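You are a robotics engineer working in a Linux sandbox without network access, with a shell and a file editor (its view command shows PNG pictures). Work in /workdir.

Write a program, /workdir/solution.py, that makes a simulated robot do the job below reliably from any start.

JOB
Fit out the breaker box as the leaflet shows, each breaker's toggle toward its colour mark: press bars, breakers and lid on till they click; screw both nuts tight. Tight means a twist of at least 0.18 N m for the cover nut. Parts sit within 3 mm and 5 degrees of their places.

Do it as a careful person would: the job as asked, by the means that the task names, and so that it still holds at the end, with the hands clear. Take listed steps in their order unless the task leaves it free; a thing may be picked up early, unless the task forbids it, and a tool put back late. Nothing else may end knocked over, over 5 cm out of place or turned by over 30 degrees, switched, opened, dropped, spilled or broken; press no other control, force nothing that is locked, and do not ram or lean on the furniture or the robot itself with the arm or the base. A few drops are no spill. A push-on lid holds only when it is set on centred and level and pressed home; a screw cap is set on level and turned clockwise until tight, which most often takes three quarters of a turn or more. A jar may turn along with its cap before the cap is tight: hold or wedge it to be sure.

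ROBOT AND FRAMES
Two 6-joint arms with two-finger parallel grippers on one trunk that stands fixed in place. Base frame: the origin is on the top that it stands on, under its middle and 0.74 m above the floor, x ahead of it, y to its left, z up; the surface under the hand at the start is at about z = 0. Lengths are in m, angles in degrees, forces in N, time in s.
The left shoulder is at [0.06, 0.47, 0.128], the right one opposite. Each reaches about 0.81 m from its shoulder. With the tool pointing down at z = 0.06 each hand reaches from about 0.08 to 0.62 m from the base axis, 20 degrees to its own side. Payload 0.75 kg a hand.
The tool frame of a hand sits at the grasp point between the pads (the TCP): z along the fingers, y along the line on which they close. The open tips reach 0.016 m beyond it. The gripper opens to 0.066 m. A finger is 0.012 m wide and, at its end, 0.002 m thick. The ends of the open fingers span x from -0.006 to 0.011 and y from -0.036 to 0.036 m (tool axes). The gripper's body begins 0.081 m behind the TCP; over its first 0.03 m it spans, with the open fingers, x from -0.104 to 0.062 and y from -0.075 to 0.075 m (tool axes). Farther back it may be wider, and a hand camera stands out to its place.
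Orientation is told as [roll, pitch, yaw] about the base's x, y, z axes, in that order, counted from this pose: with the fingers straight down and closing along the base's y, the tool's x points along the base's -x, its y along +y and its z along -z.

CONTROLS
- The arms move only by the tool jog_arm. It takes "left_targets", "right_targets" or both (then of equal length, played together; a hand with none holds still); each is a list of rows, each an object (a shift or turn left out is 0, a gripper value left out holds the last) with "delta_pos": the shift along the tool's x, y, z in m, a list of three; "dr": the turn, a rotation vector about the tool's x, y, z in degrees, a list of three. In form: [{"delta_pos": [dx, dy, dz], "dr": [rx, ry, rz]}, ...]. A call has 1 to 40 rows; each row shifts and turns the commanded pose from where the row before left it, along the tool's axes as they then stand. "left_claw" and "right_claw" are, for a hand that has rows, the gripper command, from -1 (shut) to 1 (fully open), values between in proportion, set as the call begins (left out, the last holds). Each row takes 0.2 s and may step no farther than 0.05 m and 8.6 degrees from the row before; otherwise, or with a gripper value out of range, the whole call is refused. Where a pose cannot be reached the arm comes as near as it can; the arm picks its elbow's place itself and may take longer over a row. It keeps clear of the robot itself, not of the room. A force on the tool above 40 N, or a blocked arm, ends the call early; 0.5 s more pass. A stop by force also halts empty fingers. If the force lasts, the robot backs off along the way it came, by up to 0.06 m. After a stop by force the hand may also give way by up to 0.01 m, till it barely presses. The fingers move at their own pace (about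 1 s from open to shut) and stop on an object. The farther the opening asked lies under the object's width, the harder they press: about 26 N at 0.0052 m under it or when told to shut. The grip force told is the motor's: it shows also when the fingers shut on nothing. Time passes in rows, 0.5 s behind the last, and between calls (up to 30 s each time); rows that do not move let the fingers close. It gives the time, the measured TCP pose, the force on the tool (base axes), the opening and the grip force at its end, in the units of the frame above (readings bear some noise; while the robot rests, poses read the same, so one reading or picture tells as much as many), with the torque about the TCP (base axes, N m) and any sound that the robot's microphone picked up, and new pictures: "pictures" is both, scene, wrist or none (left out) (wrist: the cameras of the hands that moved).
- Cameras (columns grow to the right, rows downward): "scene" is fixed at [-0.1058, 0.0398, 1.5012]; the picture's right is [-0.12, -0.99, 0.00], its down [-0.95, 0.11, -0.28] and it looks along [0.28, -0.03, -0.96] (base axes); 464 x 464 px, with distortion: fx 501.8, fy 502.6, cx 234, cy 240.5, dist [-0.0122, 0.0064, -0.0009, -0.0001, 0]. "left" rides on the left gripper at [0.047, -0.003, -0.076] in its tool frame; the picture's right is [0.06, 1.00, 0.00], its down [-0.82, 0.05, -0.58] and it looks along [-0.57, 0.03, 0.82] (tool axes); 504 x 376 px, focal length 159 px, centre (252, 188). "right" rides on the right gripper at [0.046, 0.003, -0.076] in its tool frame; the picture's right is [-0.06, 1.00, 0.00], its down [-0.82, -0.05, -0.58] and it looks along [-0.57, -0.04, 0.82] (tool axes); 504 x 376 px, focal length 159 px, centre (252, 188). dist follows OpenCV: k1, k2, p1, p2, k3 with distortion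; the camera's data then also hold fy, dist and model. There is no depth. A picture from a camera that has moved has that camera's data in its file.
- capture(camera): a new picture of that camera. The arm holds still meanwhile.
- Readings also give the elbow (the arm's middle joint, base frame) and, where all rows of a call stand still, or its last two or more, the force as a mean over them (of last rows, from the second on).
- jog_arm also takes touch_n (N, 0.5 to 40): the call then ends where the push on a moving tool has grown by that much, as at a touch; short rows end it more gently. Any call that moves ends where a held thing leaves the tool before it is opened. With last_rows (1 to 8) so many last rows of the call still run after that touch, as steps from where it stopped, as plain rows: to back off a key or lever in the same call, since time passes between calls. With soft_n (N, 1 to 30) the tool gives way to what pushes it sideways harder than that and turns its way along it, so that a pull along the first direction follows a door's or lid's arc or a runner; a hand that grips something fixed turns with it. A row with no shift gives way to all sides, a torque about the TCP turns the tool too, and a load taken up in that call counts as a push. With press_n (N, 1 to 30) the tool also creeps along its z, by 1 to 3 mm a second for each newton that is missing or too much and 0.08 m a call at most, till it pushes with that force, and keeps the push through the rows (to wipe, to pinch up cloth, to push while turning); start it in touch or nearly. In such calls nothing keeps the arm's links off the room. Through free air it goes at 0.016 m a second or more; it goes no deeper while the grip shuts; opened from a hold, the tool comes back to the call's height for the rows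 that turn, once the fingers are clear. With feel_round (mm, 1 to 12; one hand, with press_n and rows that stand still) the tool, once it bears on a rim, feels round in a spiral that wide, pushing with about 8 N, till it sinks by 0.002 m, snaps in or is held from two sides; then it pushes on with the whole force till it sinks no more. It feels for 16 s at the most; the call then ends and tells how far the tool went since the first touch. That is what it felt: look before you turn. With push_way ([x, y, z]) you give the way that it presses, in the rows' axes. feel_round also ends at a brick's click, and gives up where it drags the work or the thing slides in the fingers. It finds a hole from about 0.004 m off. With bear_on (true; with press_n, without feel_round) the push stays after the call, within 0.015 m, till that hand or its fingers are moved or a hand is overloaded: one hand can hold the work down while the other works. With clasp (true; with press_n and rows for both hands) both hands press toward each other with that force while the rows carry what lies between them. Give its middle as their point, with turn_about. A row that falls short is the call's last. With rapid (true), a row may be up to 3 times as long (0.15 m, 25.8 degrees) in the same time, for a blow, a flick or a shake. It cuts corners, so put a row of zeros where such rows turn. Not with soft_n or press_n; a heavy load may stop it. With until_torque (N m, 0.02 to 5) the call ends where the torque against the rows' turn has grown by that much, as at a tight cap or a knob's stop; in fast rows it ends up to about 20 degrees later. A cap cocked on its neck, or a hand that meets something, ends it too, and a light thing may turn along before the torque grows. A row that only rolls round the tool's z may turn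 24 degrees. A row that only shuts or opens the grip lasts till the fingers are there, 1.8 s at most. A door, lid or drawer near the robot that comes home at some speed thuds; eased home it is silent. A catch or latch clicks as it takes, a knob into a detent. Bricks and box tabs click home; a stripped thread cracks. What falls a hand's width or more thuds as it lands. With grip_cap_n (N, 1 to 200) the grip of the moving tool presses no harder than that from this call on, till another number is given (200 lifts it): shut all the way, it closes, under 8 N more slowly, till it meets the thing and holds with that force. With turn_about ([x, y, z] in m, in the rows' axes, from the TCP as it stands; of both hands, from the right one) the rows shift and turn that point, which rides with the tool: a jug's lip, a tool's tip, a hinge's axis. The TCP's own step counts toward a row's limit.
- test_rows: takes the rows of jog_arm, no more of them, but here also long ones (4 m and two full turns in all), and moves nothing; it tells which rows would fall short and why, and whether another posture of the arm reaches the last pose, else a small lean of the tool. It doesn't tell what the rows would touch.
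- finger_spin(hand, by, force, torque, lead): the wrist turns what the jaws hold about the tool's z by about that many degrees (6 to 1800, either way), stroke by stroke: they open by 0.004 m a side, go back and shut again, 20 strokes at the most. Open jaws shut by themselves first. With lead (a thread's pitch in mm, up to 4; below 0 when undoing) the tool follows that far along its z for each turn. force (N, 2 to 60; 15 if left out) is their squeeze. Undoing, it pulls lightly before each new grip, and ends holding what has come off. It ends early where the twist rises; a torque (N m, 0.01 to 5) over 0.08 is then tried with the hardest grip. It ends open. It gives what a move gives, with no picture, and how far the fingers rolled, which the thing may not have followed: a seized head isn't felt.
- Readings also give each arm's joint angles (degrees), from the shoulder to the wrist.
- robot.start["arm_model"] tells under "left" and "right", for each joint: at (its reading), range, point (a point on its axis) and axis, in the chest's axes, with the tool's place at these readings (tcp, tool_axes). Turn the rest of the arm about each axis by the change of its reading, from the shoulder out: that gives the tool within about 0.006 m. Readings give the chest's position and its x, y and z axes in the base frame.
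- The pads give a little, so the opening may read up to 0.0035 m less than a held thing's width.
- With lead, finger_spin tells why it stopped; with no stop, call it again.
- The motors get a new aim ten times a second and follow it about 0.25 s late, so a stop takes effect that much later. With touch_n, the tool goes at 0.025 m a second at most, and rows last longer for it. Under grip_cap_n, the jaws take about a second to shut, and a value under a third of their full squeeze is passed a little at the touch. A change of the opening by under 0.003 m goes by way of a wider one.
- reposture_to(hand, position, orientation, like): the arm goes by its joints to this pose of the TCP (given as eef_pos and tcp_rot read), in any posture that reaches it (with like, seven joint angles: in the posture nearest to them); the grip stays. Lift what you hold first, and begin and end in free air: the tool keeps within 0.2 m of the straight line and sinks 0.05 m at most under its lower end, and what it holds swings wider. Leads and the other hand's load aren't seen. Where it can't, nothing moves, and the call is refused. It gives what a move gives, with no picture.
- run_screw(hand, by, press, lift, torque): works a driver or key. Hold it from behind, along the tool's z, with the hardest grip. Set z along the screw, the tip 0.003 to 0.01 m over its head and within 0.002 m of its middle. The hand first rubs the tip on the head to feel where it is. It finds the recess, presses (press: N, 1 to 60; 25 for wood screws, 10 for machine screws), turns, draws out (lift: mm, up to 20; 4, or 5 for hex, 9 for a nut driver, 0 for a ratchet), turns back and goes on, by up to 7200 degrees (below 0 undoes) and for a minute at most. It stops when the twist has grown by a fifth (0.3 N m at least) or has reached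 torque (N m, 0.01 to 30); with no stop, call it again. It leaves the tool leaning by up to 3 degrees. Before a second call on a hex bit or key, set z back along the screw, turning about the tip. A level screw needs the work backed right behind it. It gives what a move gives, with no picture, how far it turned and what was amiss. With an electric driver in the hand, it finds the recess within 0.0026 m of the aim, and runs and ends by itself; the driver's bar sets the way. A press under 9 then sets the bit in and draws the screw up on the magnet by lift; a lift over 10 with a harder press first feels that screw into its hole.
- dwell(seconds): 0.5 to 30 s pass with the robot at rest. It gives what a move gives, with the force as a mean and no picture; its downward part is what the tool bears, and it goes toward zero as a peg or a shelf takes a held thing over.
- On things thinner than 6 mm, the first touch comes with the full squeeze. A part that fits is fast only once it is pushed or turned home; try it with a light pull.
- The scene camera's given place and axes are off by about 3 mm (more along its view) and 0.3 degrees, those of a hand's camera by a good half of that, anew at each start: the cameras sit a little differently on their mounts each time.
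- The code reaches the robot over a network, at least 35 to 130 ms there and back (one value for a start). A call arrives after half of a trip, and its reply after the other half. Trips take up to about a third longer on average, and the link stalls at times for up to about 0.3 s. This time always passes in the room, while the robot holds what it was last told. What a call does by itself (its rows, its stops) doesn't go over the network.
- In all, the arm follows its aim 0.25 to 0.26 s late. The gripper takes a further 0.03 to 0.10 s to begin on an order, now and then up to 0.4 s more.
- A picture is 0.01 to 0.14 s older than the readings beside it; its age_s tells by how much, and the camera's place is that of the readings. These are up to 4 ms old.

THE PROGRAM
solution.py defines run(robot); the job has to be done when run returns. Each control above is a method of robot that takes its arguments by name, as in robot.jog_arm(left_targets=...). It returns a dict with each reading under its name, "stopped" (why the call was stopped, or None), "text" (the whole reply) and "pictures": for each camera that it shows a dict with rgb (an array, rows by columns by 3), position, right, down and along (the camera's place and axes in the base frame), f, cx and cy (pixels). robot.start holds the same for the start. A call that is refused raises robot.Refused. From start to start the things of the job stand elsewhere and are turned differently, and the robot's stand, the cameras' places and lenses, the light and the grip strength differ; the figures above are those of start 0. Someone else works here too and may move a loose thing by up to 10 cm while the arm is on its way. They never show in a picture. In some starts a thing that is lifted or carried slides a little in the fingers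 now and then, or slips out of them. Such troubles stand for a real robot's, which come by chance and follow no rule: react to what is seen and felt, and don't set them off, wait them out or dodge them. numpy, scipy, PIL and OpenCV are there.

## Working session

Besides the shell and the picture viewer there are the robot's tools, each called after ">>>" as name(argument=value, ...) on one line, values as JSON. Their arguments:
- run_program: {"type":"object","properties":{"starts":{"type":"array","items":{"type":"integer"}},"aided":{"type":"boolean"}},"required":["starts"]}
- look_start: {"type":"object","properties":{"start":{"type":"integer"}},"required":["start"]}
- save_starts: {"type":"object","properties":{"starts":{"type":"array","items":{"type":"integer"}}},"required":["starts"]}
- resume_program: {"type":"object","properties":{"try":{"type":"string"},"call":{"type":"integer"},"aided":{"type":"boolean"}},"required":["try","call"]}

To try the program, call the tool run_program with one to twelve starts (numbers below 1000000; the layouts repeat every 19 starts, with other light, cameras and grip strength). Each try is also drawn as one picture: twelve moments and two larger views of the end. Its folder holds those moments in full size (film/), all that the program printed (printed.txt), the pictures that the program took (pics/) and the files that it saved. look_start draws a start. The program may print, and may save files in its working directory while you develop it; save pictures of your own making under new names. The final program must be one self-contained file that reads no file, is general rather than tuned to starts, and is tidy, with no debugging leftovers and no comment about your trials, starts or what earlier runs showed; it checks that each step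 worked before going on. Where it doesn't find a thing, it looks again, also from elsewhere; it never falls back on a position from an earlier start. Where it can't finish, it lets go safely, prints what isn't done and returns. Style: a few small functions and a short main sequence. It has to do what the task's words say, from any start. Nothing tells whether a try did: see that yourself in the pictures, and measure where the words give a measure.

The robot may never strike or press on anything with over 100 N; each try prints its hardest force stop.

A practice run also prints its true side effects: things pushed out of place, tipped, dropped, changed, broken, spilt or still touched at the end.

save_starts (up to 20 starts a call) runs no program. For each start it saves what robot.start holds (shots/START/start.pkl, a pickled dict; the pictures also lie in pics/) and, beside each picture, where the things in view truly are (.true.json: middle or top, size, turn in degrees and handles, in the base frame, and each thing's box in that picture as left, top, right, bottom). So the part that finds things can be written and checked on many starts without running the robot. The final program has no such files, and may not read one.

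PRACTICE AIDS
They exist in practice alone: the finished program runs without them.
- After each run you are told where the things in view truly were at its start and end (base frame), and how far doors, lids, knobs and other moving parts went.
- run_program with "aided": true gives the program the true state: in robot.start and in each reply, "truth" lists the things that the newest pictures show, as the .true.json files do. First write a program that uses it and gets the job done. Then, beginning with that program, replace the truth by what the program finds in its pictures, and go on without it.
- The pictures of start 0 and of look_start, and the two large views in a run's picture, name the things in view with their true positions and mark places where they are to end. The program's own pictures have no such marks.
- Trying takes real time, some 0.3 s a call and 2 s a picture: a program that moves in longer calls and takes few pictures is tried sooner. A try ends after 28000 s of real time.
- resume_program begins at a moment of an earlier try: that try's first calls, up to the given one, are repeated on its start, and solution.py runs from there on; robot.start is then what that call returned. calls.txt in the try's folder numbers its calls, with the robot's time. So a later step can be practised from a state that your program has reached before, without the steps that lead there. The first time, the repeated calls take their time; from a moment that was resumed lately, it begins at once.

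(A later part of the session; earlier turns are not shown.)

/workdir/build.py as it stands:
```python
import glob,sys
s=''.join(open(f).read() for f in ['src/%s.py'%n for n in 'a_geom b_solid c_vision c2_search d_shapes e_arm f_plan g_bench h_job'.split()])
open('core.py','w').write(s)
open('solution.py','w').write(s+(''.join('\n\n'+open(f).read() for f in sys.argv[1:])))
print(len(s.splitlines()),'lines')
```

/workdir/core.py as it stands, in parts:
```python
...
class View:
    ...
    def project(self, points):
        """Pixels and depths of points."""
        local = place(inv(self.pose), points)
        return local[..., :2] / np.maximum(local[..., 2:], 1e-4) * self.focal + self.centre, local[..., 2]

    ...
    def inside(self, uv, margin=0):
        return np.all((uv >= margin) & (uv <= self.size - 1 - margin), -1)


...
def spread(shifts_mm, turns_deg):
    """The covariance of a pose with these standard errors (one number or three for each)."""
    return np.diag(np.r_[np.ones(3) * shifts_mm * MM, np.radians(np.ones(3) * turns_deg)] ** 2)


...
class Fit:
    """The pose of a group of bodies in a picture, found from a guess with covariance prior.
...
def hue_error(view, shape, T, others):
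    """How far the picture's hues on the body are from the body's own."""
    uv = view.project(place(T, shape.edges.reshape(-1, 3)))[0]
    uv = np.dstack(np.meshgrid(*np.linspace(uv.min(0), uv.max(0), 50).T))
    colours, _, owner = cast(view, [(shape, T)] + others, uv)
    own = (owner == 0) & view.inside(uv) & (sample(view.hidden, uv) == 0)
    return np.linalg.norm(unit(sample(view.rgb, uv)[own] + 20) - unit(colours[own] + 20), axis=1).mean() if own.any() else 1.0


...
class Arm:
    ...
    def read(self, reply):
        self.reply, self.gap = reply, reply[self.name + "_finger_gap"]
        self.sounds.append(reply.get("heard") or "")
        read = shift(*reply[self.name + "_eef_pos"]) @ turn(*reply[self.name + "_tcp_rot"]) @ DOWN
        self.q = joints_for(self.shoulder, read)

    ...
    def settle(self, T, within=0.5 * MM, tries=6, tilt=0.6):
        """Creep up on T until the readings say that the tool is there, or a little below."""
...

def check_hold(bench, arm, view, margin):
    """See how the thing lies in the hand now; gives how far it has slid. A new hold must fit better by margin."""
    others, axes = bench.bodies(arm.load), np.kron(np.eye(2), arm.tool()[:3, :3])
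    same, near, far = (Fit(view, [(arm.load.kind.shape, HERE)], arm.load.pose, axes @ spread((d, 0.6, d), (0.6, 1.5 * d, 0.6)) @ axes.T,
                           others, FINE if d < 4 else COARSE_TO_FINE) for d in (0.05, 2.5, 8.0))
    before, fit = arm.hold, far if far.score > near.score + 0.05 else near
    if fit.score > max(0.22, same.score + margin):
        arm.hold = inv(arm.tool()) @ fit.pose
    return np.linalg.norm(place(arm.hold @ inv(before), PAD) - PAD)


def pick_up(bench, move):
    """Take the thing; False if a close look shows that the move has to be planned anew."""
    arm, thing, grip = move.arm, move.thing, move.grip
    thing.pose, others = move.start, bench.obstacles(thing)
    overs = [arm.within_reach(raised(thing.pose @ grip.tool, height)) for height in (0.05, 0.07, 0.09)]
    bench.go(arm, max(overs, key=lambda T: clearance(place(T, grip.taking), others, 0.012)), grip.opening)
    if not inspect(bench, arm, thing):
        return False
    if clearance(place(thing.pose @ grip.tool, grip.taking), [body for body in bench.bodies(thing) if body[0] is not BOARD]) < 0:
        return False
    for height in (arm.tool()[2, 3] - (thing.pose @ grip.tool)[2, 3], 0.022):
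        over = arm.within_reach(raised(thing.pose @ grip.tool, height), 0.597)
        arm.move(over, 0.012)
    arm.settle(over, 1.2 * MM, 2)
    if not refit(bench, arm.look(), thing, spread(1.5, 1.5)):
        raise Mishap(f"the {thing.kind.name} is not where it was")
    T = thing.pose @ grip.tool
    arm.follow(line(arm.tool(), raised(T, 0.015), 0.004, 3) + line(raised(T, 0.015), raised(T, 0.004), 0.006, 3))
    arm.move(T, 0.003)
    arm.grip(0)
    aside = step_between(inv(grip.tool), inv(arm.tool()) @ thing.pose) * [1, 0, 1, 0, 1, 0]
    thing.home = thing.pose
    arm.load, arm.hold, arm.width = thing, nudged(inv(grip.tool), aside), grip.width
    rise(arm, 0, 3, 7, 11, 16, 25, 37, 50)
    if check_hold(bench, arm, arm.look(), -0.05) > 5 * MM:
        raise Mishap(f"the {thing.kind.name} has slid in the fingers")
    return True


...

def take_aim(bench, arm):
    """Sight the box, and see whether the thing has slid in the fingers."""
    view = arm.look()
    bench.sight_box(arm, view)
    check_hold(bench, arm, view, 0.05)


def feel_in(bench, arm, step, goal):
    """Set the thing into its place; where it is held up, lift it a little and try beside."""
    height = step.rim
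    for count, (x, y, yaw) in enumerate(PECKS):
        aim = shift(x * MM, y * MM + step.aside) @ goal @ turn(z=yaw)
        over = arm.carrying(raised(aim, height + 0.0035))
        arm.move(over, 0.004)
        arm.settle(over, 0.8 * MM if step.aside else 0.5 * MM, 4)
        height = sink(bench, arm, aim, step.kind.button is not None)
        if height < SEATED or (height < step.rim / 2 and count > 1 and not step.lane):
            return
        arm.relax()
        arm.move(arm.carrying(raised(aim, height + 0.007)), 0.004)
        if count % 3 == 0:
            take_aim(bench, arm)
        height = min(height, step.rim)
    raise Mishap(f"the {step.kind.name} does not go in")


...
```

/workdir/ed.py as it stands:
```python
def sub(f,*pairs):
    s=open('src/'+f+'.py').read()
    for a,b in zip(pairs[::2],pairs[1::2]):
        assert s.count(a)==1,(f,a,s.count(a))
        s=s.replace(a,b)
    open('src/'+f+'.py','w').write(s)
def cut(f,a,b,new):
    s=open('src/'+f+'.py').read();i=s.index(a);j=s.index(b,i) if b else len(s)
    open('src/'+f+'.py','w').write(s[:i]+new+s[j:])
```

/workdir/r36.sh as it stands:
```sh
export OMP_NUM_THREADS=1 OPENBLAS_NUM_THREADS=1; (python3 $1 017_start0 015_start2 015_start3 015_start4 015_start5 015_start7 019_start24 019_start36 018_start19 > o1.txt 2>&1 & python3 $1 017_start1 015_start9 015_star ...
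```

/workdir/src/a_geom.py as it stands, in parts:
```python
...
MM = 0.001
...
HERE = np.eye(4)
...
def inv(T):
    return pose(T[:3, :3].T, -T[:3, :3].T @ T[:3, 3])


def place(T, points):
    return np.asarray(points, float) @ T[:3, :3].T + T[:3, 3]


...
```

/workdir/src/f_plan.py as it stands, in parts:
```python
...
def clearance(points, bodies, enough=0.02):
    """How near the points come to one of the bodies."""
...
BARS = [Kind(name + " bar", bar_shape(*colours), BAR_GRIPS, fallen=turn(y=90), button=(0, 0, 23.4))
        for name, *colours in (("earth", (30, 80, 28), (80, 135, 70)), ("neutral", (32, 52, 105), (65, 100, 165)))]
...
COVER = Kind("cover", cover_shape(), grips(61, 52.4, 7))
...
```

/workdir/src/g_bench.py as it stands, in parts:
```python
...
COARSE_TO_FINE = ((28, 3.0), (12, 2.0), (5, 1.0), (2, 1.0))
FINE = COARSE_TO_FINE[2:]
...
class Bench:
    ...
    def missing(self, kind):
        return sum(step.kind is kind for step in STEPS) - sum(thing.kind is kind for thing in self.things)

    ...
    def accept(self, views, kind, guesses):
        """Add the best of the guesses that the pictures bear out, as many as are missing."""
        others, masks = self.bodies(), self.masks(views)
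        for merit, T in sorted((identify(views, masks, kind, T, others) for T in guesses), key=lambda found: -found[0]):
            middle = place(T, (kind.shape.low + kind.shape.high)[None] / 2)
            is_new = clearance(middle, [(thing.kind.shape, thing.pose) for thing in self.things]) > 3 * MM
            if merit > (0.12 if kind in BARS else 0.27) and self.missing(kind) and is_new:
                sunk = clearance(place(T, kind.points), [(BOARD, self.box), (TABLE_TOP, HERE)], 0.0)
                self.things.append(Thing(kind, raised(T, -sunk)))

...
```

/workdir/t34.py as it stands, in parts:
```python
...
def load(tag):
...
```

```bash
cd /workdir; grep -h "check_hold m-0.05" runs/021*/log.txt | sed 's/.*slid \([0-9.]*\) .*/\1/' | sort -n | tail -12 | paste -sd' '; cat > /tmp/e.py <<'EOF'
exec(open('ed.py').read())
sub('h_job','''    same, near, far = (Fit(view, [(arm.load.kind.shape, HERE)], arm.load.pose, axes @ spread((d, 0.6, d), (0.6, 1.5 * d, 0.6)) @ axes.T,
                           others, FINE if d < 4 else COARSE_TO_FINE) for d in (0.05, 2.5, 8.0))
''','''    same, near, far = (
        Fit(view, [(arm.load.kind.shape, HERE)], arm.load.pose, axes @ spread((slide, 0.6, slide), (0.6, tilt, 0.6)) @ axes.T, others, passes)
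        for slide, tilt, passes in ((0.05, 0.1, FINE), (2.5, 3.0, FINE), (8.0, 2.0, COARSE_TO_FINE)))
''','''-0.05) > 5 * MM:''','''-0.05) > 7 * MM:''',
'''def take_aim(bench, arm):''','''def take_aim(bench, arm, margin):''','''    check_hold(bench, arm, view, 0.05)''','''    check_hold(bench, arm, view, margin)''',
'''        if count % 3 == 0:
            take_aim(bench, arm)''','''        if count % 3 == 0:
            take_aim(bench, arm, 0.07)''',
'''    take_aim(bench, arm)
    arm.settle(''','''    take_aim(bench, arm, 0.045)
    arm.settle(''','''    take_aim(bench, arm)
    feel_in(''','''    take_aim(bench, arm, 0.12)
    feel_in(''')
sub('c2_search','''    uv = view.project(place(T, shape.edges.reshape(-1, 3)))[0]
    uv = np.dstack''','''    uv = view.project(place(T, shape.edges.reshape(-1, 3)))[0].clip(0, view.size - 1)
    uv = np.dstack''','''own = (owner == 0) & view.inside(uv) & (sample''','''own = (owner == 0) & (sample''')
sub('g_bench','''            middle = place(T, (kind.shape.low + kind.shape.high)[None] / 2)
            is_new = clearance(middle, [(thing.kind.shape, thing.pose) for thing in self.things]) > 3 * MM
            if merit > (0.12 if kind in BARS else 0.27) and self.missing(kind) and is_new:
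''','''            taken = any(thing.overlaps(kind, T) for thing in self.things if not (thing.step and thing.kind is COVER))
            if merit > (0.12 if kind in BARS else 0.27) and self.missing(kind) and not taken:
''')
s=open('src/f_plan.py').read()
s+='''
    def overlaps(self, kind, T):
        """Whether a part of that kind at T would be in the same room as this one."""
        middle = (kind.shape.low + kind.shape.high) / 2
        core = place(inv(self.pose) @ T, middle + np.concatenate([share * (kind.points - middle) for share in (0.2, 0.6)]))
        return np.all((core > self.kind.shape.low) & (core < self.kind.shape.high), 1).mean() > 0.15
'''
open('src/f_plan.py','w').write(s)
EOF
python3 /tmp/e.py; python3 build.py hooks.py; cat t34.py | head -40
```

```text
0.7 0.7 0.8 0.8 0.8 1.0 1.0 1.3 1.3 1.5 1.7 3.5
1572 lines
# search on saved surveys; prints merits of true / false guesses
exec(open('dev.py').read())
def load(tag):
    if tag.startswith('015'):
        n=int(tag.split('start')[1]);d=pickle.load(open(f'runs/{tag}/survey.pkl','rb'));b=Bench(Fake(n))
        views=[asview(v if isinstance(v,dict) else v[-1]) for v in d['views']];fixed_for(b,d['box'])
        sc=asview(d['scene']);floor=raised(b.box,-BOARD_TOP)
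        b.fixed[3]=(LEAFLET,best_fit(sc,LEAFLET,[floor@shift(.263,y) for y in np.arange(-.14,.15,.02)],spread((8,12,.1),(.01,.01,2))).pose)
        tr=truth_of(n)
    else:
        L=pickle.load(open(f'runs/{tag}/looks.pkl','rb'));L=[l for l in L if l['pic']>=10 and not l['things']];views=[];tr=[]
        for l in L:
            b,a,v=look_of(tag,l['pic']);views.append(v)
        tr=truth_of(int(tag.split('start')[1])%19)
    c=[t for t in tr if t['name']=='busbar comb'][0]['centre'];off=b.box[:3,3]-[c[0]-.195,c[1],.009]
    return b,views,[dict(t,centre=t['centre']+off) for t in tr if t['name'] in NAMES]
def nearest(tr,kind,T):
    c=place(T,[0,0,kind.shape.high[2]/2]);return min([np.linalg.norm(c-t['centre']) for t in tr if NAMES[t['name']] is kind]+[9])
if __name__=='__main__':
  idf=identify
  for tag in sys.argv[1:]:
    t0=time.time();b,views,tr=load(tag);rec=collections.defaultdict(list)
    def identify(views,masks,kind,guess,others):
        m,T=idf(views,masks,kind,guess,others);rec[kind.name].append((m,nearest(tr,kind,T),T));return m,T
    b.search(views);o=[]
    for k,r in rec.items():
        good=sorted({round(m,2) for m,d,T in r if d<.005});bad=max([(round(m,2),round(d*1e3),*(T[:2,3]*1e3).round()) for m,d,T in r if d>=.005],default=(0,))
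        o.append('%s %s%s'%(k[:5],good and good[0],' BAD%s'%(tuple(map(float,bad)),) if bad[0]>.05 else ''))
    print(tag,len(views),'%.0fs'%(time.time()-t0),'; '.join(o).replace('np.float64',''),'MISSING',[k.name for k in KINDS if b.missing(k)],'WRONG',[(t.kind.name,round(nearest(tr,t.kind,t.pose)*1e3)) for t in b.things if nearest(tr,t.kind,t.pose)>.005],flush=True)
```

```bash
cd /workdir; sed -i 's/018_start19 >/018_start19 021_start25 021_start29 >/; s/018_start21 >/018_start21 021_start20 021_start30 >/' r36.sh; time sh r36.sh t34.py | sed 's/ breaker//g' | cut -c1-330
```

```text
017_start0 24 53s cover 0.76 BAD(0.5299999713897705, 36.0, 301.0, 363.0); comb 0.51; yello 0.51; red b 0.5; blue  0.5; main  0.63; lid 0.41 BAD(0.17000000178813934, 27.0, 406.0, 179.0); earth 0.34; neutr 0.29; nut 0.51 BAD(0.09000000357627869, 22.0, 159.0, -284.0) MISSING [] WRONG []
015_start2 12 44s cover 0.69 BAD(0.4399999976158142, 36.0, 326.0, 441.0); comb 0.62; yello 0.48 BAD(0.15000000596046448, 76.0, 375.0, -189.0); red b 0.46; blue  0.39; main  []; lid 0.45 BAD(0.27000001072883606, 40.0, 335.0, 239.0); earth 0.2; neutr 0.23; nut 0.45 MISSING ['main block'] WRONG []
015_start3 12 46s cover 0.76 BAD(0.25, 83.0, 286.0, 449.0); comb 0.65; yello 0.48; red b 0.46; blue  0.4 BAD(0.14000000059604645, 69.0, 372.0, -189.0); main  0.58; lid 0.52 BAD(0.23999999463558197, 48.0, 422.0, 237.0); earth 0.36; neutr [] BAD(0.15000000596046448, 5.0, 476.0, 146.0); nut 0.56 BAD(0.4099999964237213, 7.0, 526.0, 
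015_start4 12 47s cover 0.63 BAD(0.2800000011920929, 69.0, 425.0, 523.0); comb 0.55; yello 0.44; red b 0.5; blue  0.46; main  0.56; lid 0.53 BAD(0.36000001430511475, 71.0, 243.0, 246.0); earth 0.29 BAD(0.07000000029802322, 275.0, 455.0, 68.0); neutr 0.2; nut 0.39 BAD(0.20000000298023224, 613.0, 378.0, -433.0) MISSING [] WRONG []
015_start5 12 43s cover 0.69 BAD(0.46000000834465027, 53.0, 480.0, 454.0); comb 0.59; yello 0.46; red b 0.49; blue  0.48; main  0.5; lid 0.48 BAD(0.3199999928474426, 25.0, 300.0, 288.0); earth 0.29; neutr 0.24; nut 0.4 MISSING [] WRONG []
015_start7 12 46s cover 0.75 BAD(0.25, 30.0, 286.0, 452.0); comb 0.6; yello 0.46 BAD(0.15000000596046448, 76.0, 377.0, -188.0); red b 0.45; blue  0.4; main  [] BAD(0.46000000834465027, 7.0, 275.0, -450.0); lid [] BAD(0.4399999976158142, 6.0, 478.0, 269.0); earth 0.27; neutr 0.26; nut [] BAD(0.47999998927116394, 7.0, 590.0, -259.
019_start24 24 51s cover 0.74 BAD(0.30000001192092896, 67.0, 490.0, 456.0); comb 0.5; yello 0.51; red b 0.43; blue  0.5; main  0.49; lid 0.42 BAD(0.18000000715255737, 87.0, 234.0, 288.0); earth 0.29; neutr 0.26; nut 0.5 MISSING [] WRONG []
019_start36 24 63s cover 0.76 BAD(0.3199999928474426, 59.0, 416.0, 570.0); comb 0.65; yello 0.51; red b 0.54; blue  0.52 BAD(0.07000000029802322, 69.0, 381.0, -111.0); main  0.56 BAD(0.3100000023841858, 29.0, 281.0, -427.0); lid 0.42 BAD(0.2199999988079071, 92.0, 285.0, 296.0); earth 0.51; neutr 0.28; nut 0.45 MISSING [] WRONG [
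018_start19 24 50s cover 0.78 BAD(0.4300000071525574, 46.0, 297.0, 370.0); comb 0.52; yello 0.54 BAD(0.25, 132.0, 472.0, -461.0); red b 0.51; blue  0.54; main  0.68; lid 0.49 BAD(0.1899999976158142, 34.0, 420.0, 184.0); earth 0.36; neutr [] BAD(0.33000001311302185, 10.0, 414.0, 61.0); nut 0.54 BAD(0.18, 542.0, 383.0, 310.0) MISS
021_start25 24 47s cover 0.71; comb 0.51; yello 0.53; red b 0.46; blue  0.52; main  0.5; lid 0.41 BAD(0.47999998927116394, 172.0, 385.0, 448.0); earth 0.25; neutr 0.32; nut 0.49 MISSING [] WRONG []
021_start29 24 57s cover 0.71 BAD(0.4399999976158142, 42.0, 435.0, 448.0); comb 0.53; yello 0.51 BAD(0.20000000298023224, 92.0, 449.0, -382.0); red b 0.51; blue  0.5; main  0.67; lid 0.42 BAD(0.20999999344348907, 26.0, 297.0, 236.0); earth 0.33; neutr [] BAD(0.3100000023841858, 7.0, 401.0, 76.0); nut 0.5 BAD(0.25999999046325684,
017_start1 24 53s cover 0.87 BAD(0.23999999463558197, 113.0, 351.0, 222.0); comb 0.63; yello 0.49 BAD(0.5, 6.0, 436.0, -417.0); red b [] BAD(0.5099999904632568, 5.0, 438.0, -358.0); blue  0.41 BAD(0.46000000834465027, 8.0, 289.0, -474.0); main  [] BAD(0.5, 10.0, 321.0, -625.0); lid 0.41 BAD(0.1899999976158142, 24.0, 348.0, 133.0
015_start9 12 46s cover 0.76 BAD(0.1899999976158142, 120.0, 330.0, 485.0); comb 0.53; yello 0.39 BAD(0.1599999964237213, 94.0, 433.0, -276.0); red b 0.38; blue  0.49; main  []; lid 0.54; earth 0.27 BAD(0.17000000178813934, 58.0, 462.0, 35.0); neutr [] BAD(0.27000001072883606, 5.0, 352.0, -210.0); nut 0.5 BAD(0.28999999165534973,
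015_start12 12 50s cover 0.82 BAD(0.5099999904632568, 32.0, 365.0, 499.0); comb 0.63; yello 0.5 BAD(0.5299999713897705, 6.0, 441.0, -312.0); red b 0.47 BAD(0.44999998807907104, 6.0, 441.0, -253.0); blue  [] BAD(0.5099999904632568, 6.0, 442.0, -192.0); main  []; lid 0.6 BAD(0.46000000834465027, 20.0, 261.0, 264.0); earth [] BAD(0
015_start13 12 45s cover 0.73 BAD(0.23999999463558197, 118.0, 326.0, 389.0); comb 0.6; yello 0.42; red b 0.51; blue  0.39; main  0.43 BAD(0.06, 26.0, 472.0, -399.0); lid 0.59 BAD(0.33000001311302185, 33.0, 431.0, 277.0); earth [] BAD(0.25999999046325684, 5.0, 423.0, 146.0); neutr 0.27; nut 0.49 MISSING ['red'] WRONG []
015_start17 12 59s cover 0.69 BAD(0.25, 73.0, 428.0, 431.0); comb 0.61; yello 0.43; red b 0.42; blue  0.44; main  0.57; lid 0.53 BAD(0.4000000059604645, 57.0, 383.0, 343.0); earth [] BAD(0.46000000834465027, 7.0, 575.0, -189.0); neutr 0.25; nut [] BAD(0.4699999988079071, 7.0, 241.0, 274.0) MISSING ['nut'] WRONG [('nut', 6), ('ea
015_start18 12 45s cover 0.68 BAD(0.3100000023841858, 86.0, 390.0, 464.0); comb 0.67; yello 0.51 BAD(0.10999999940395355, 69.0, 367.0, -190.0); red b 0.44; blue  0.41; main  [] BAD(0.6000000238418579, 6.0, 401.0, -437.0); lid 0.5 BAD(0.1899999976158142, 41.0, 334.0, 237.0); earth 0.33 BAD(0.07000000029802322, 316.0, 504.0, 58.0)
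019_start28 24 54s cover 0.76 BAD(0.46000000834465027, 35.0, 302.0, 371.0); comb 0.54; yello 0.47; red b 0.38; blue  0.47; main  0.52; lid 0.38 BAD(0.20999999344348907, 86.0, 233.0, 184.0); earth 0.35; neutr 0.3; nut 0.37 BAD(0.32, 7.0, 386.0, -88.0) MISSING [] WRONG []
019_start31 24 49s cover 0.75; comb 0.67; yello 0.57 BAD(0.5299999713897705, 7.0, 437.0, -317.0); red b 0.57 BAD(0.49000000953674316, 6.0, 439.0, -257.0); blue  0.58 BAD(0.5199999809265137, 10.0, 290.0, -375.0); main  [] BAD(0.6200000047683716, 10.0, 521.0, -351.0); lid 0.49 BAD(0.25, 40.0, 319.0, 260.0); earth [] BAD(0.28000000
018_start21 24 50s cover 0.8 BAD(0.4699999988079071, 35.0, 330.0, 440.0); comb 0.64; yello 0.53; red b 0.48; blue  0.5; main  0.64 BAD(0.11999999731779099, 675.0, 180.0, 185.0); lid 0.41 BAD(0.1599999964237213, 35.0, 342.0, 236.0); earth 0.29 BAD(0.2199999988079071, 39.0, 512.0, -19.0); neutr 0.26; nut 0.47 MISSING [] WRONG []
021_start20 24 50s cover 0.89 BAD(0.27000001072883606, 120.0, 353.0, 219.0); comb 0.6; yello 0.5 BAD(0.5099999904632568, 7.0, 435.0, -413.0); red b 0.51 BAD(0.4399999976158142, 7.0, 436.0, -352.0); blue  0.52 BAD(0.4699999988079071, 6.0, 290.0, -470.0); main  [] BAD(0.5299999713897705, 11.0, 319.0, -621.0); lid 0.44 BAD(0.170000
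021_start30 24 48s cover 0.8 BAD(0.41999998688697815, 55.0, 423.0, 471.0); comb 0.65; yello 0.52; red b 0.49; blue  0.51; main  [] BAD(0.6000000238418579, 9000.0, 486.0, -420.0); lid 0.45 BAD(0.1899999976158142, 29.0, 348.0, 241.0); earth 0.26; neutr 0.29; nut 0.46 BAD(0.06, 376.0, 418.0, 417.0) MISSING [] WRONG [('main block', 
real	9m11.569s
user	18m8.897s
sys	0m3.697s
```

```bash
cd /workdir; cat o1.txt o2.txt | sed 's/ [0-9]*s cover.*MISSING/ MISSING/' | cut -c1-200
```

```text
017_start0 24 MISSING [] WRONG []
015_start2 12 MISSING ['main block'] WRONG []
015_start3 12 MISSING [] WRONG [('nut', 7)]
015_start4 12 MISSING [] WRONG []
015_start5 12 MISSING [] WRONG []
015_start7 12 MISSING [] WRONG [('main block', 8), ('lid', 7), ('nut', 6), ('nut', 7)]
019_start24 24 MISSING [] WRONG []
019_start36 24 MISSING [] WRONG []
018_start19 24 MISSING [] WRONG [('neutral bar', 8)]
021_start25 24 MISSING [] WRONG []
021_start29 24 MISSING ['nut'] WRONG [('cover', 5), ('lid', 5), ('neutral bar', 5)]
017_start1 24 MISSING [] WRONG [('yellow breaker', 6), ('red breaker', 5), ('red breaker', 5), ('blue breaker', 8), ('main block', 10)]
015_start9 12 MISSING ['main block'] WRONG [('nut', 5)]
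015_start12 12 MISSING ['main block'] WRONG []
015_start13 12 MISSING ['red breaker'] WRONG []
015_start17 12 MISSING ['nut'] WRONG [('nut', 6), ('earth bar', 7)]
015_start18 12 MISSING [] WRONG [('main block', 6)]
019_start28 24 MISSING [] WRONG []
019_start31 24 MISSING [] WRONG [('yellow breaker', 7), ('red breaker', 5), ('blue breaker', 9), ('main block', 9), ('earth bar', 5), ('neutral bar', 5)]
018_start21 24 MISSING [] WRONG []
021_start20 24 MISSING [] WRONG [('yellow breaker', 6), ('red breaker', 6), ('blue breaker', 6), ('main block', 11)]
021_start30 24 MISSING [] WRONG [('main block', 9000)]
```

>>> run_program(starts=[20,27,33,34], aided=true)

```text
start 20: the program ran to its end; ended at 995 s after 605 calls; force stops 0; side effects: none; picture: runs/022_start20/film.png
truly, at the start (base frame, m): busbar comb middle [0.51, -0.075, 0.024], turned -90.0 degrees; breaker box cover middle [0.302, 0.326, 0.045], turned 27.0 degrees; earth terminal bar middle [0.453, -0.103, 0.021], turned -134.0 degrees; neutral terminal bar middle [0.482, -0.029, 0.021], turned -78.0 degrees; main breaker block middle [0.335, -0.622, 0.037], turned 48.0 degrees; twenty amp breaker middle [0.445, -0.29, 0.046], turned -90.0 degrees; ten amp breaker middle [0.3, -0.41, 0.046], turned -90.0 degrees; sixteen amp breaker middle [0.3, -0.29, 0.046], turned -90.0 degrees; sixteen amp breaker middle [0.445, -0.41, 0.046], turned -90.0 degrees; twenty amp breaker middle [0.3, -0.47, 0.046], turned -90.0 degrees; ten amp breaker middle [0.445, -0.35, 0.046], turned -90.0 degrees; sixteen amp breaker middle [0.3, -0.35, 0.046], turned -90.0 degrees; cover nut middle [0.494, 0.131, 0.019], turned 61.0 degrees; cover nut middle [0.47, -0.25, 0.019], turned 132.0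 degrees; window lid middle [0.375, 0.137, 0.021], turned 0.0 degrees; breaker box back middle [0.315, -0.075, 0.052], turned -90.0 degrees
truly, at the end (base frame, m): breaker box cover middle [0.312, -0.075, 0.059], turned -90.0 degrees; main breaker block middle [0.313, -0.011, 0.054], turned -90.0 degrees; twenty amp breaker middle [0.313, -0.111, 0.054], turned -90.0 degrees; ten amp breaker middle [0.313, -0.13, 0.054], turned -90.0 degrees; sixteen amp breaker middle [0.313, -0.093, 0.054], turned -90.0 degrees; sixteen amp breaker middle [0.313, -0.148, 0.054], turned -90.0 degrees; twenty amp breaker middle [0.313, -0.039, 0.054], turned -90.0 degrees; ten amp breaker middle [0.313, -0.057, 0.054], turned -90.0 degrees; sixteen amp breaker middle [0.313, -0.075, 0.054], turned -90.0 degrees; cover nut middle [0.313, 0.05, 0.09], turned -51.0 degrees; cover nut middle [0.313, -0.2, 0.09], turned 52.0 degrees; window lid middle [0.312, -0.075, 0.099], turned 90.0 degrees; breaker box back middle [0.313, -0.075, 0.052], turned -90.0 degrees; breaker box work board middle [0.374, -0.076, 0.01], turned -90.0 degrees
[269] Mishap: the red breaker has slid in the fingers.

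start 27: the program ran to its end; ended at 950 s after 614 calls; force stops 0; side effects: none; picture: runs/022_start27/film.png
truly, at the start (base frame, m): busbar comb middle [0.46, 0.075, 0.024], turned -90.0 degrees; breaker box cover middle [0.336, 0.469, 0.049], turned 167.0 degrees; earth terminal bar middle [0.457, 0.331, 0.021], turned -129.0 degrees; neutral terminal bar middle [0.476, 0.256, 0.021], turned -25.0 degrees; main breaker block middle [0.154, -0.174, 0.046], turned -178.0 degrees; twenty amp breaker middle [0.395, -0.14, 0.046], turned -90.0 degrees; ten amp breaker middle [0.25, -0.26, 0.046], turned -90.0 degrees; sixteen amp breaker middle [0.25, -0.14, 0.046], turned -90.0 degrees; sixteen amp breaker middle [0.395, -0.26, 0.046], turned -90.0 degrees; twenty amp breaker middle [0.25, -0.32, 0.046], turned -90.0 degrees; ten amp breaker middle [0.395, -0.2, 0.046], turned -90.0 degrees; sixteen amp breaker middle [0.25, -0.2, 0.046], turned -90.0 degrees; cover nut middle [0.39, 0.207, 0.019], turned 179.0 degrees; window lid middle [0.316, 0.307, 0.021], turned -154.0 degrees; breaker box back middle [0.265, 0.075, 0.052], turned -90.0 degrees; breaker box work board middle [0.325, 0.075, 0.01], turned -90.0 degrees
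truly, at the end (base frame, m): breaker box cover middle [0.263, 0.074, 0.059], turned 90.0 degrees; main breaker block middle [0.264, 0.138, 0.054], turned -90.0 degrees; twenty amp breaker middle [0.264, 0.038, 0.054], turned -90.0 degrees; ten amp breaker middle [0.264, 0.02, 0.054], turned -90.0 degrees; sixteen amp breaker middle [0.264, 0.002, 0.054], turned -90.0 degrees; sixteen amp breaker middle [0.264, 0.056, 0.054], turned -90.0 degrees; twenty amp breaker middle [0.264, 0.111, 0.054], turned -90.0 degrees; ten amp breaker middle [0.264, 0.093, 0.054], turned -90.0 degrees; sixteen amp breaker middle [0.264, 0.074, 0.054], turned -90.0 degrees; cover nut middle [0.264, 0.199, 0.09], turned -46.0 degrees; cover nut middle [0.264, -0.051, 0.09], turned -2.0 degrees; window lid middle [0.263, 0.074, 0.099], turned -90.0 degrees; breaker box back middle [0.264, 0.074, 0.052], turned -90.0 degrees; breaker box work board middle [0.324, 0.075, 0.01], turned -90.0 degrees

start 33: the program ran to its end; ended at 627 s after 416 calls; force stops 0; side effects: none; picture: runs/022_start33/film.png
truly, at the start (base frame, m): busbar comb middle [0.51, -0.025, 0.024], turned -90.0 degrees; breaker box cover middle [0.385, 0.413, 0.045], turned -140.0 degrees; earth terminal bar middle [0.43, -0.173, 0.021], turned 78.0 degrees; neutral terminal bar middle [0.464, 0.029, 0.021], turned -124.0 degrees; main breaker block middle [0.499, -0.53, 0.037], turned 87.0 degrees; twenty amp breaker middle [0.445, -0.24, 0.046], turned -90.0 degrees; ten amp breaker middle [0.3, -0.36, 0.046], turned -90.0 degrees; sixteen amp breaker middle [0.3, -0.24, 0.046], turned -90.0 degrees; sixteen amp breaker middle [0.445, -0.36, 0.046], turned -90.0 degrees;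 twenty amp breaker middle [0.3, -0.42, 0.046], turned -90.0 degrees; ten amp breaker middle [0.445, -0.3, 0.046], turned -90.0 degrees; sixteen amp breaker middle [0.3, -0.3, 0.046], turned -90.0 degrees; cover nut middle [0.544, 0.1, 0.019], turned 104.0 degrees; cover nut middle [0.429, 0.099, 0.019], turned 175.0 degrees; window lid middle [0.375, 0.187, 0.021], turned 0.0 degrees; breaker box back middle [0.315, -0.025, 0.052], turned -90.0 degrees
truly, at the end (base frame, m): busbar comb middle [0.51, -0.025, 0.024], turned -90.0 degrees; breaker box cover middle [0.385, 0.413, 0.045], turned -140.0 degrees; earth terminal bar middle [0.248, 0.025, 0.025], turned 90.0 degrees; neutral terminal bar middle [0.248, -0.075, 0.025], turned -90.0 degrees; main breaker block middle [0.316, 0.039, 0.054], turned -90.0 degrees; twenty amp breaker middle [0.316, -0.062, 0.054], turned -90.0 degrees; ten amp breaker middle [0.316, -0.007, 0.054], turned -90.0 degrees; sixteen amp breaker middle [0.316, -0.043, 0.054], turned -90.0 degrees; sixteen amp breaker middle [0.316, -0.025, 0.054], turned -90.0 degrees; twenty amp breaker middle [0.316, 0.011, 0.054], turned -90.0 degrees; ten amp breaker middle [0.316, -0.08, 0.054], turned -90.0 degrees; sixteen amp breaker middle [0.316, -0.098, 0.054], turned -90.0 degrees; cover nut middle [0.544, 0.1, 0.019], turned 104.0 degrees; cover nut middle [0.429, 0.099, 0.019], turned 175.0 degrees; window lid middle [0.375, 0.187, 0.021], turned 0.0 degrees; breaker box back middle [0.316, -0.025, 0.052], turned -90.0 degrees
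[332] Mishap: there is no way to take the comb to its place.
[357] Mishap: there is no way to take the comb to its place.
[373] Mishap: there is no way to take the comb to its place.
[389] Mishap: there is no way to take the comb to its place.
[401] Mishap: there is no way to take the comb to its place.
[413] Mishap: there is no way to take the comb to its place.
[413] Stopped: the comb could not be fitted. Not done: comb, cover, nut, nut, lid.

start 34: the program ran to its end; ended at 723 s after 378 calls; force stops 1, the hardest at 40 N; side effects: none; picture: runs/022_start34/film.png
truly, at the start (base frame, m): busbar comb middle [0.51, 0.075, 0.024], turned -90.0 degrees; breaker box cover middle [0.399, 0.507, 0.045], turned -172.0 degrees; earth terminal bar middle [0.452, 0.159, 0.021], turned 58.0 degrees; neutral terminal bar middle [0.543, -0.218, 0.021], turned -93.0 degrees; main breaker block middle [0.412, -0.446, 0.037], turned 116.0 degrees; twenty amp breaker middle [0.445, -0.14, 0.046], turned -90.0 degrees; ten amp breaker middle [0.3, -0.26, 0.046], turned -90.0 degrees; sixteen amp breaker middle [0.3, -0.14, 0.046], turned -90.0 degrees; sixteen amp breaker middle [0.445, -0.26, 0.046], turned -90.0 degrees; twenty amp breaker middle [0.3, -0.32, 0.046], turned -90.0 degrees; ten amp breaker middle [0.445, -0.2, 0.046], turned -90.0 degrees; sixteen amp breaker middle [0.3, -0.2, 0.046], turned -90.0 degrees; cover nut middle [0.499, 0.319, 0.019], turned -176.0 degrees; cover nut middle [0.272, -0.1, 0.019], turned 159.0 degrees; window lid middle [0.375, 0.287, 0.021], turned 0.0 degrees; breaker box back middle [0.315, 0.075, 0.052], turned -90.0 degrees
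truly, at the end (base frame, m): breaker box cover middle [0.399, 0.507, 0.045], turned -172.0 degrees; earth terminal bar middle [0.427, 0.138, 0.029], turned -90.0 degrees; neutral terminal bar middle [0.427, 0.038, 0.03], turned 90.0 degrees; main breaker block middle [0.412, -0.446, 0.037], turned 116.0 degrees; twenty amp breaker middle [0.445, -0.14, 0.046], turned -90.0 degrees; ten amp breaker middle [0.3, -0.26, 0.046], turned -90.0 degrees; sixteen amp breaker middle [0.3, -0.14, 0.046], turned -90.0 degrees; sixteen amp breaker middle [0.445, -0.26, 0.046], turned -90.0 degrees; twenty amp breaker middle [0.3, -0.32, 0.046], turned -90.0 degrees; ten amp breaker middle [0.445, -0.2, 0.046], turned -90.0 degrees; sixteen amp breaker middle [0.3, -0.2, 0.046], turned -90.0 degrees; cover nut middle [0.499, 0.319, 0.019], turned -176.0 degrees; cover nut middle [0.272, -0.1, 0.019], turned 159.0 degrees; window lid middle [0.375, 0.287, 0.021], turned 0.0 degrees; breaker box work board middle [0.375, 0.075, 0.01], turned -90.0 degrees; breaker box back middle [0.485, 0.088, 0.075], turned -90.0 degrees
[209] Mishap: the neutral bar does not sit in its place.
[225] Mishap: stopped in row 7 (right hand): the force on the tool passed its limit at 40 N (the readings are from after the stop); the commanded pose is now the measured one.
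og(commands, **options)
           ~~~~~~~~^^^^^^^^^^^^^^^^^^^^^
  File "solution.py", line 1640, in _jg
    try: return _jog(s,commands,touching,**k)
                ~~~~^^^^^^^^^^^^^^^^^^^^^^^^^
  File "solution.py", line 660, in jog
    self.read(self.robot.jog_arm(**options))
              ~~~~~~~~~~~~~~~~~~^^^^^^^^^^^
  File "solution.py", line 1605, in call
    if _S['clock']>_S.get('cap',2000) or _S['clock']-_S.get('tstep',0)>500: raise RuntimeError('dev cap')
                                                                            ^^^^^^^^^^^^^^^^^^^^^^^^^^^^^
RuntimeError: dev cap
```

```bash
cd /workdir && ls && wc -l src/*.py
```

```text
ba0.py
boxposes.pkl
build.py
core.py
dev.py
dev0.py
dv.py
dv2.py
ed.py
exp.py
exp2.py
exp3.py
hooks.py
lg.py
models_dev.py
mont.py
o1.txt
o2.txt
old
ov.sh
pics
play.npy
r36.sh
runs
shots
solution.py
src
start0
t1.py
t10.py
t11.py
t12.py
t13.py
t14.py
t15.py
t16.py
t17.py
t18.py
t19.py
t2.py
t20.py
t21.py
t22.py
t23.py
t24.py
t25.py
t26.py
t27.py
t28.py
t29.py
t3.py
t30.py
t31.py
t32.py
t33.py
t34.py
t35.py
t36.py
t37.py
t38.py
t39.py
t4.py
t40.py
t41.py
t42.py
t43.py
t44.py
t45.py
t46.py
t47.py
t48.py
t49.py
t5.py
t50.py
t51.py
t52.py
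t53.py
t54.py
t55.py
t56.py
t57.py
t58.py
t59.py
t6.py
t7.py
t8.py
t9.py
tab.py
v
  114 src/a_geom.py
   61 src/b_solid.py
   94 src/c2_search.py
  200 src/c_vision.py
   79 src/d_shapes.py
  221 src/e_arm.py
  147 src/f_plan.py
  249 src/g_bench.py
  407 src/h_job.py
 1572 total
```

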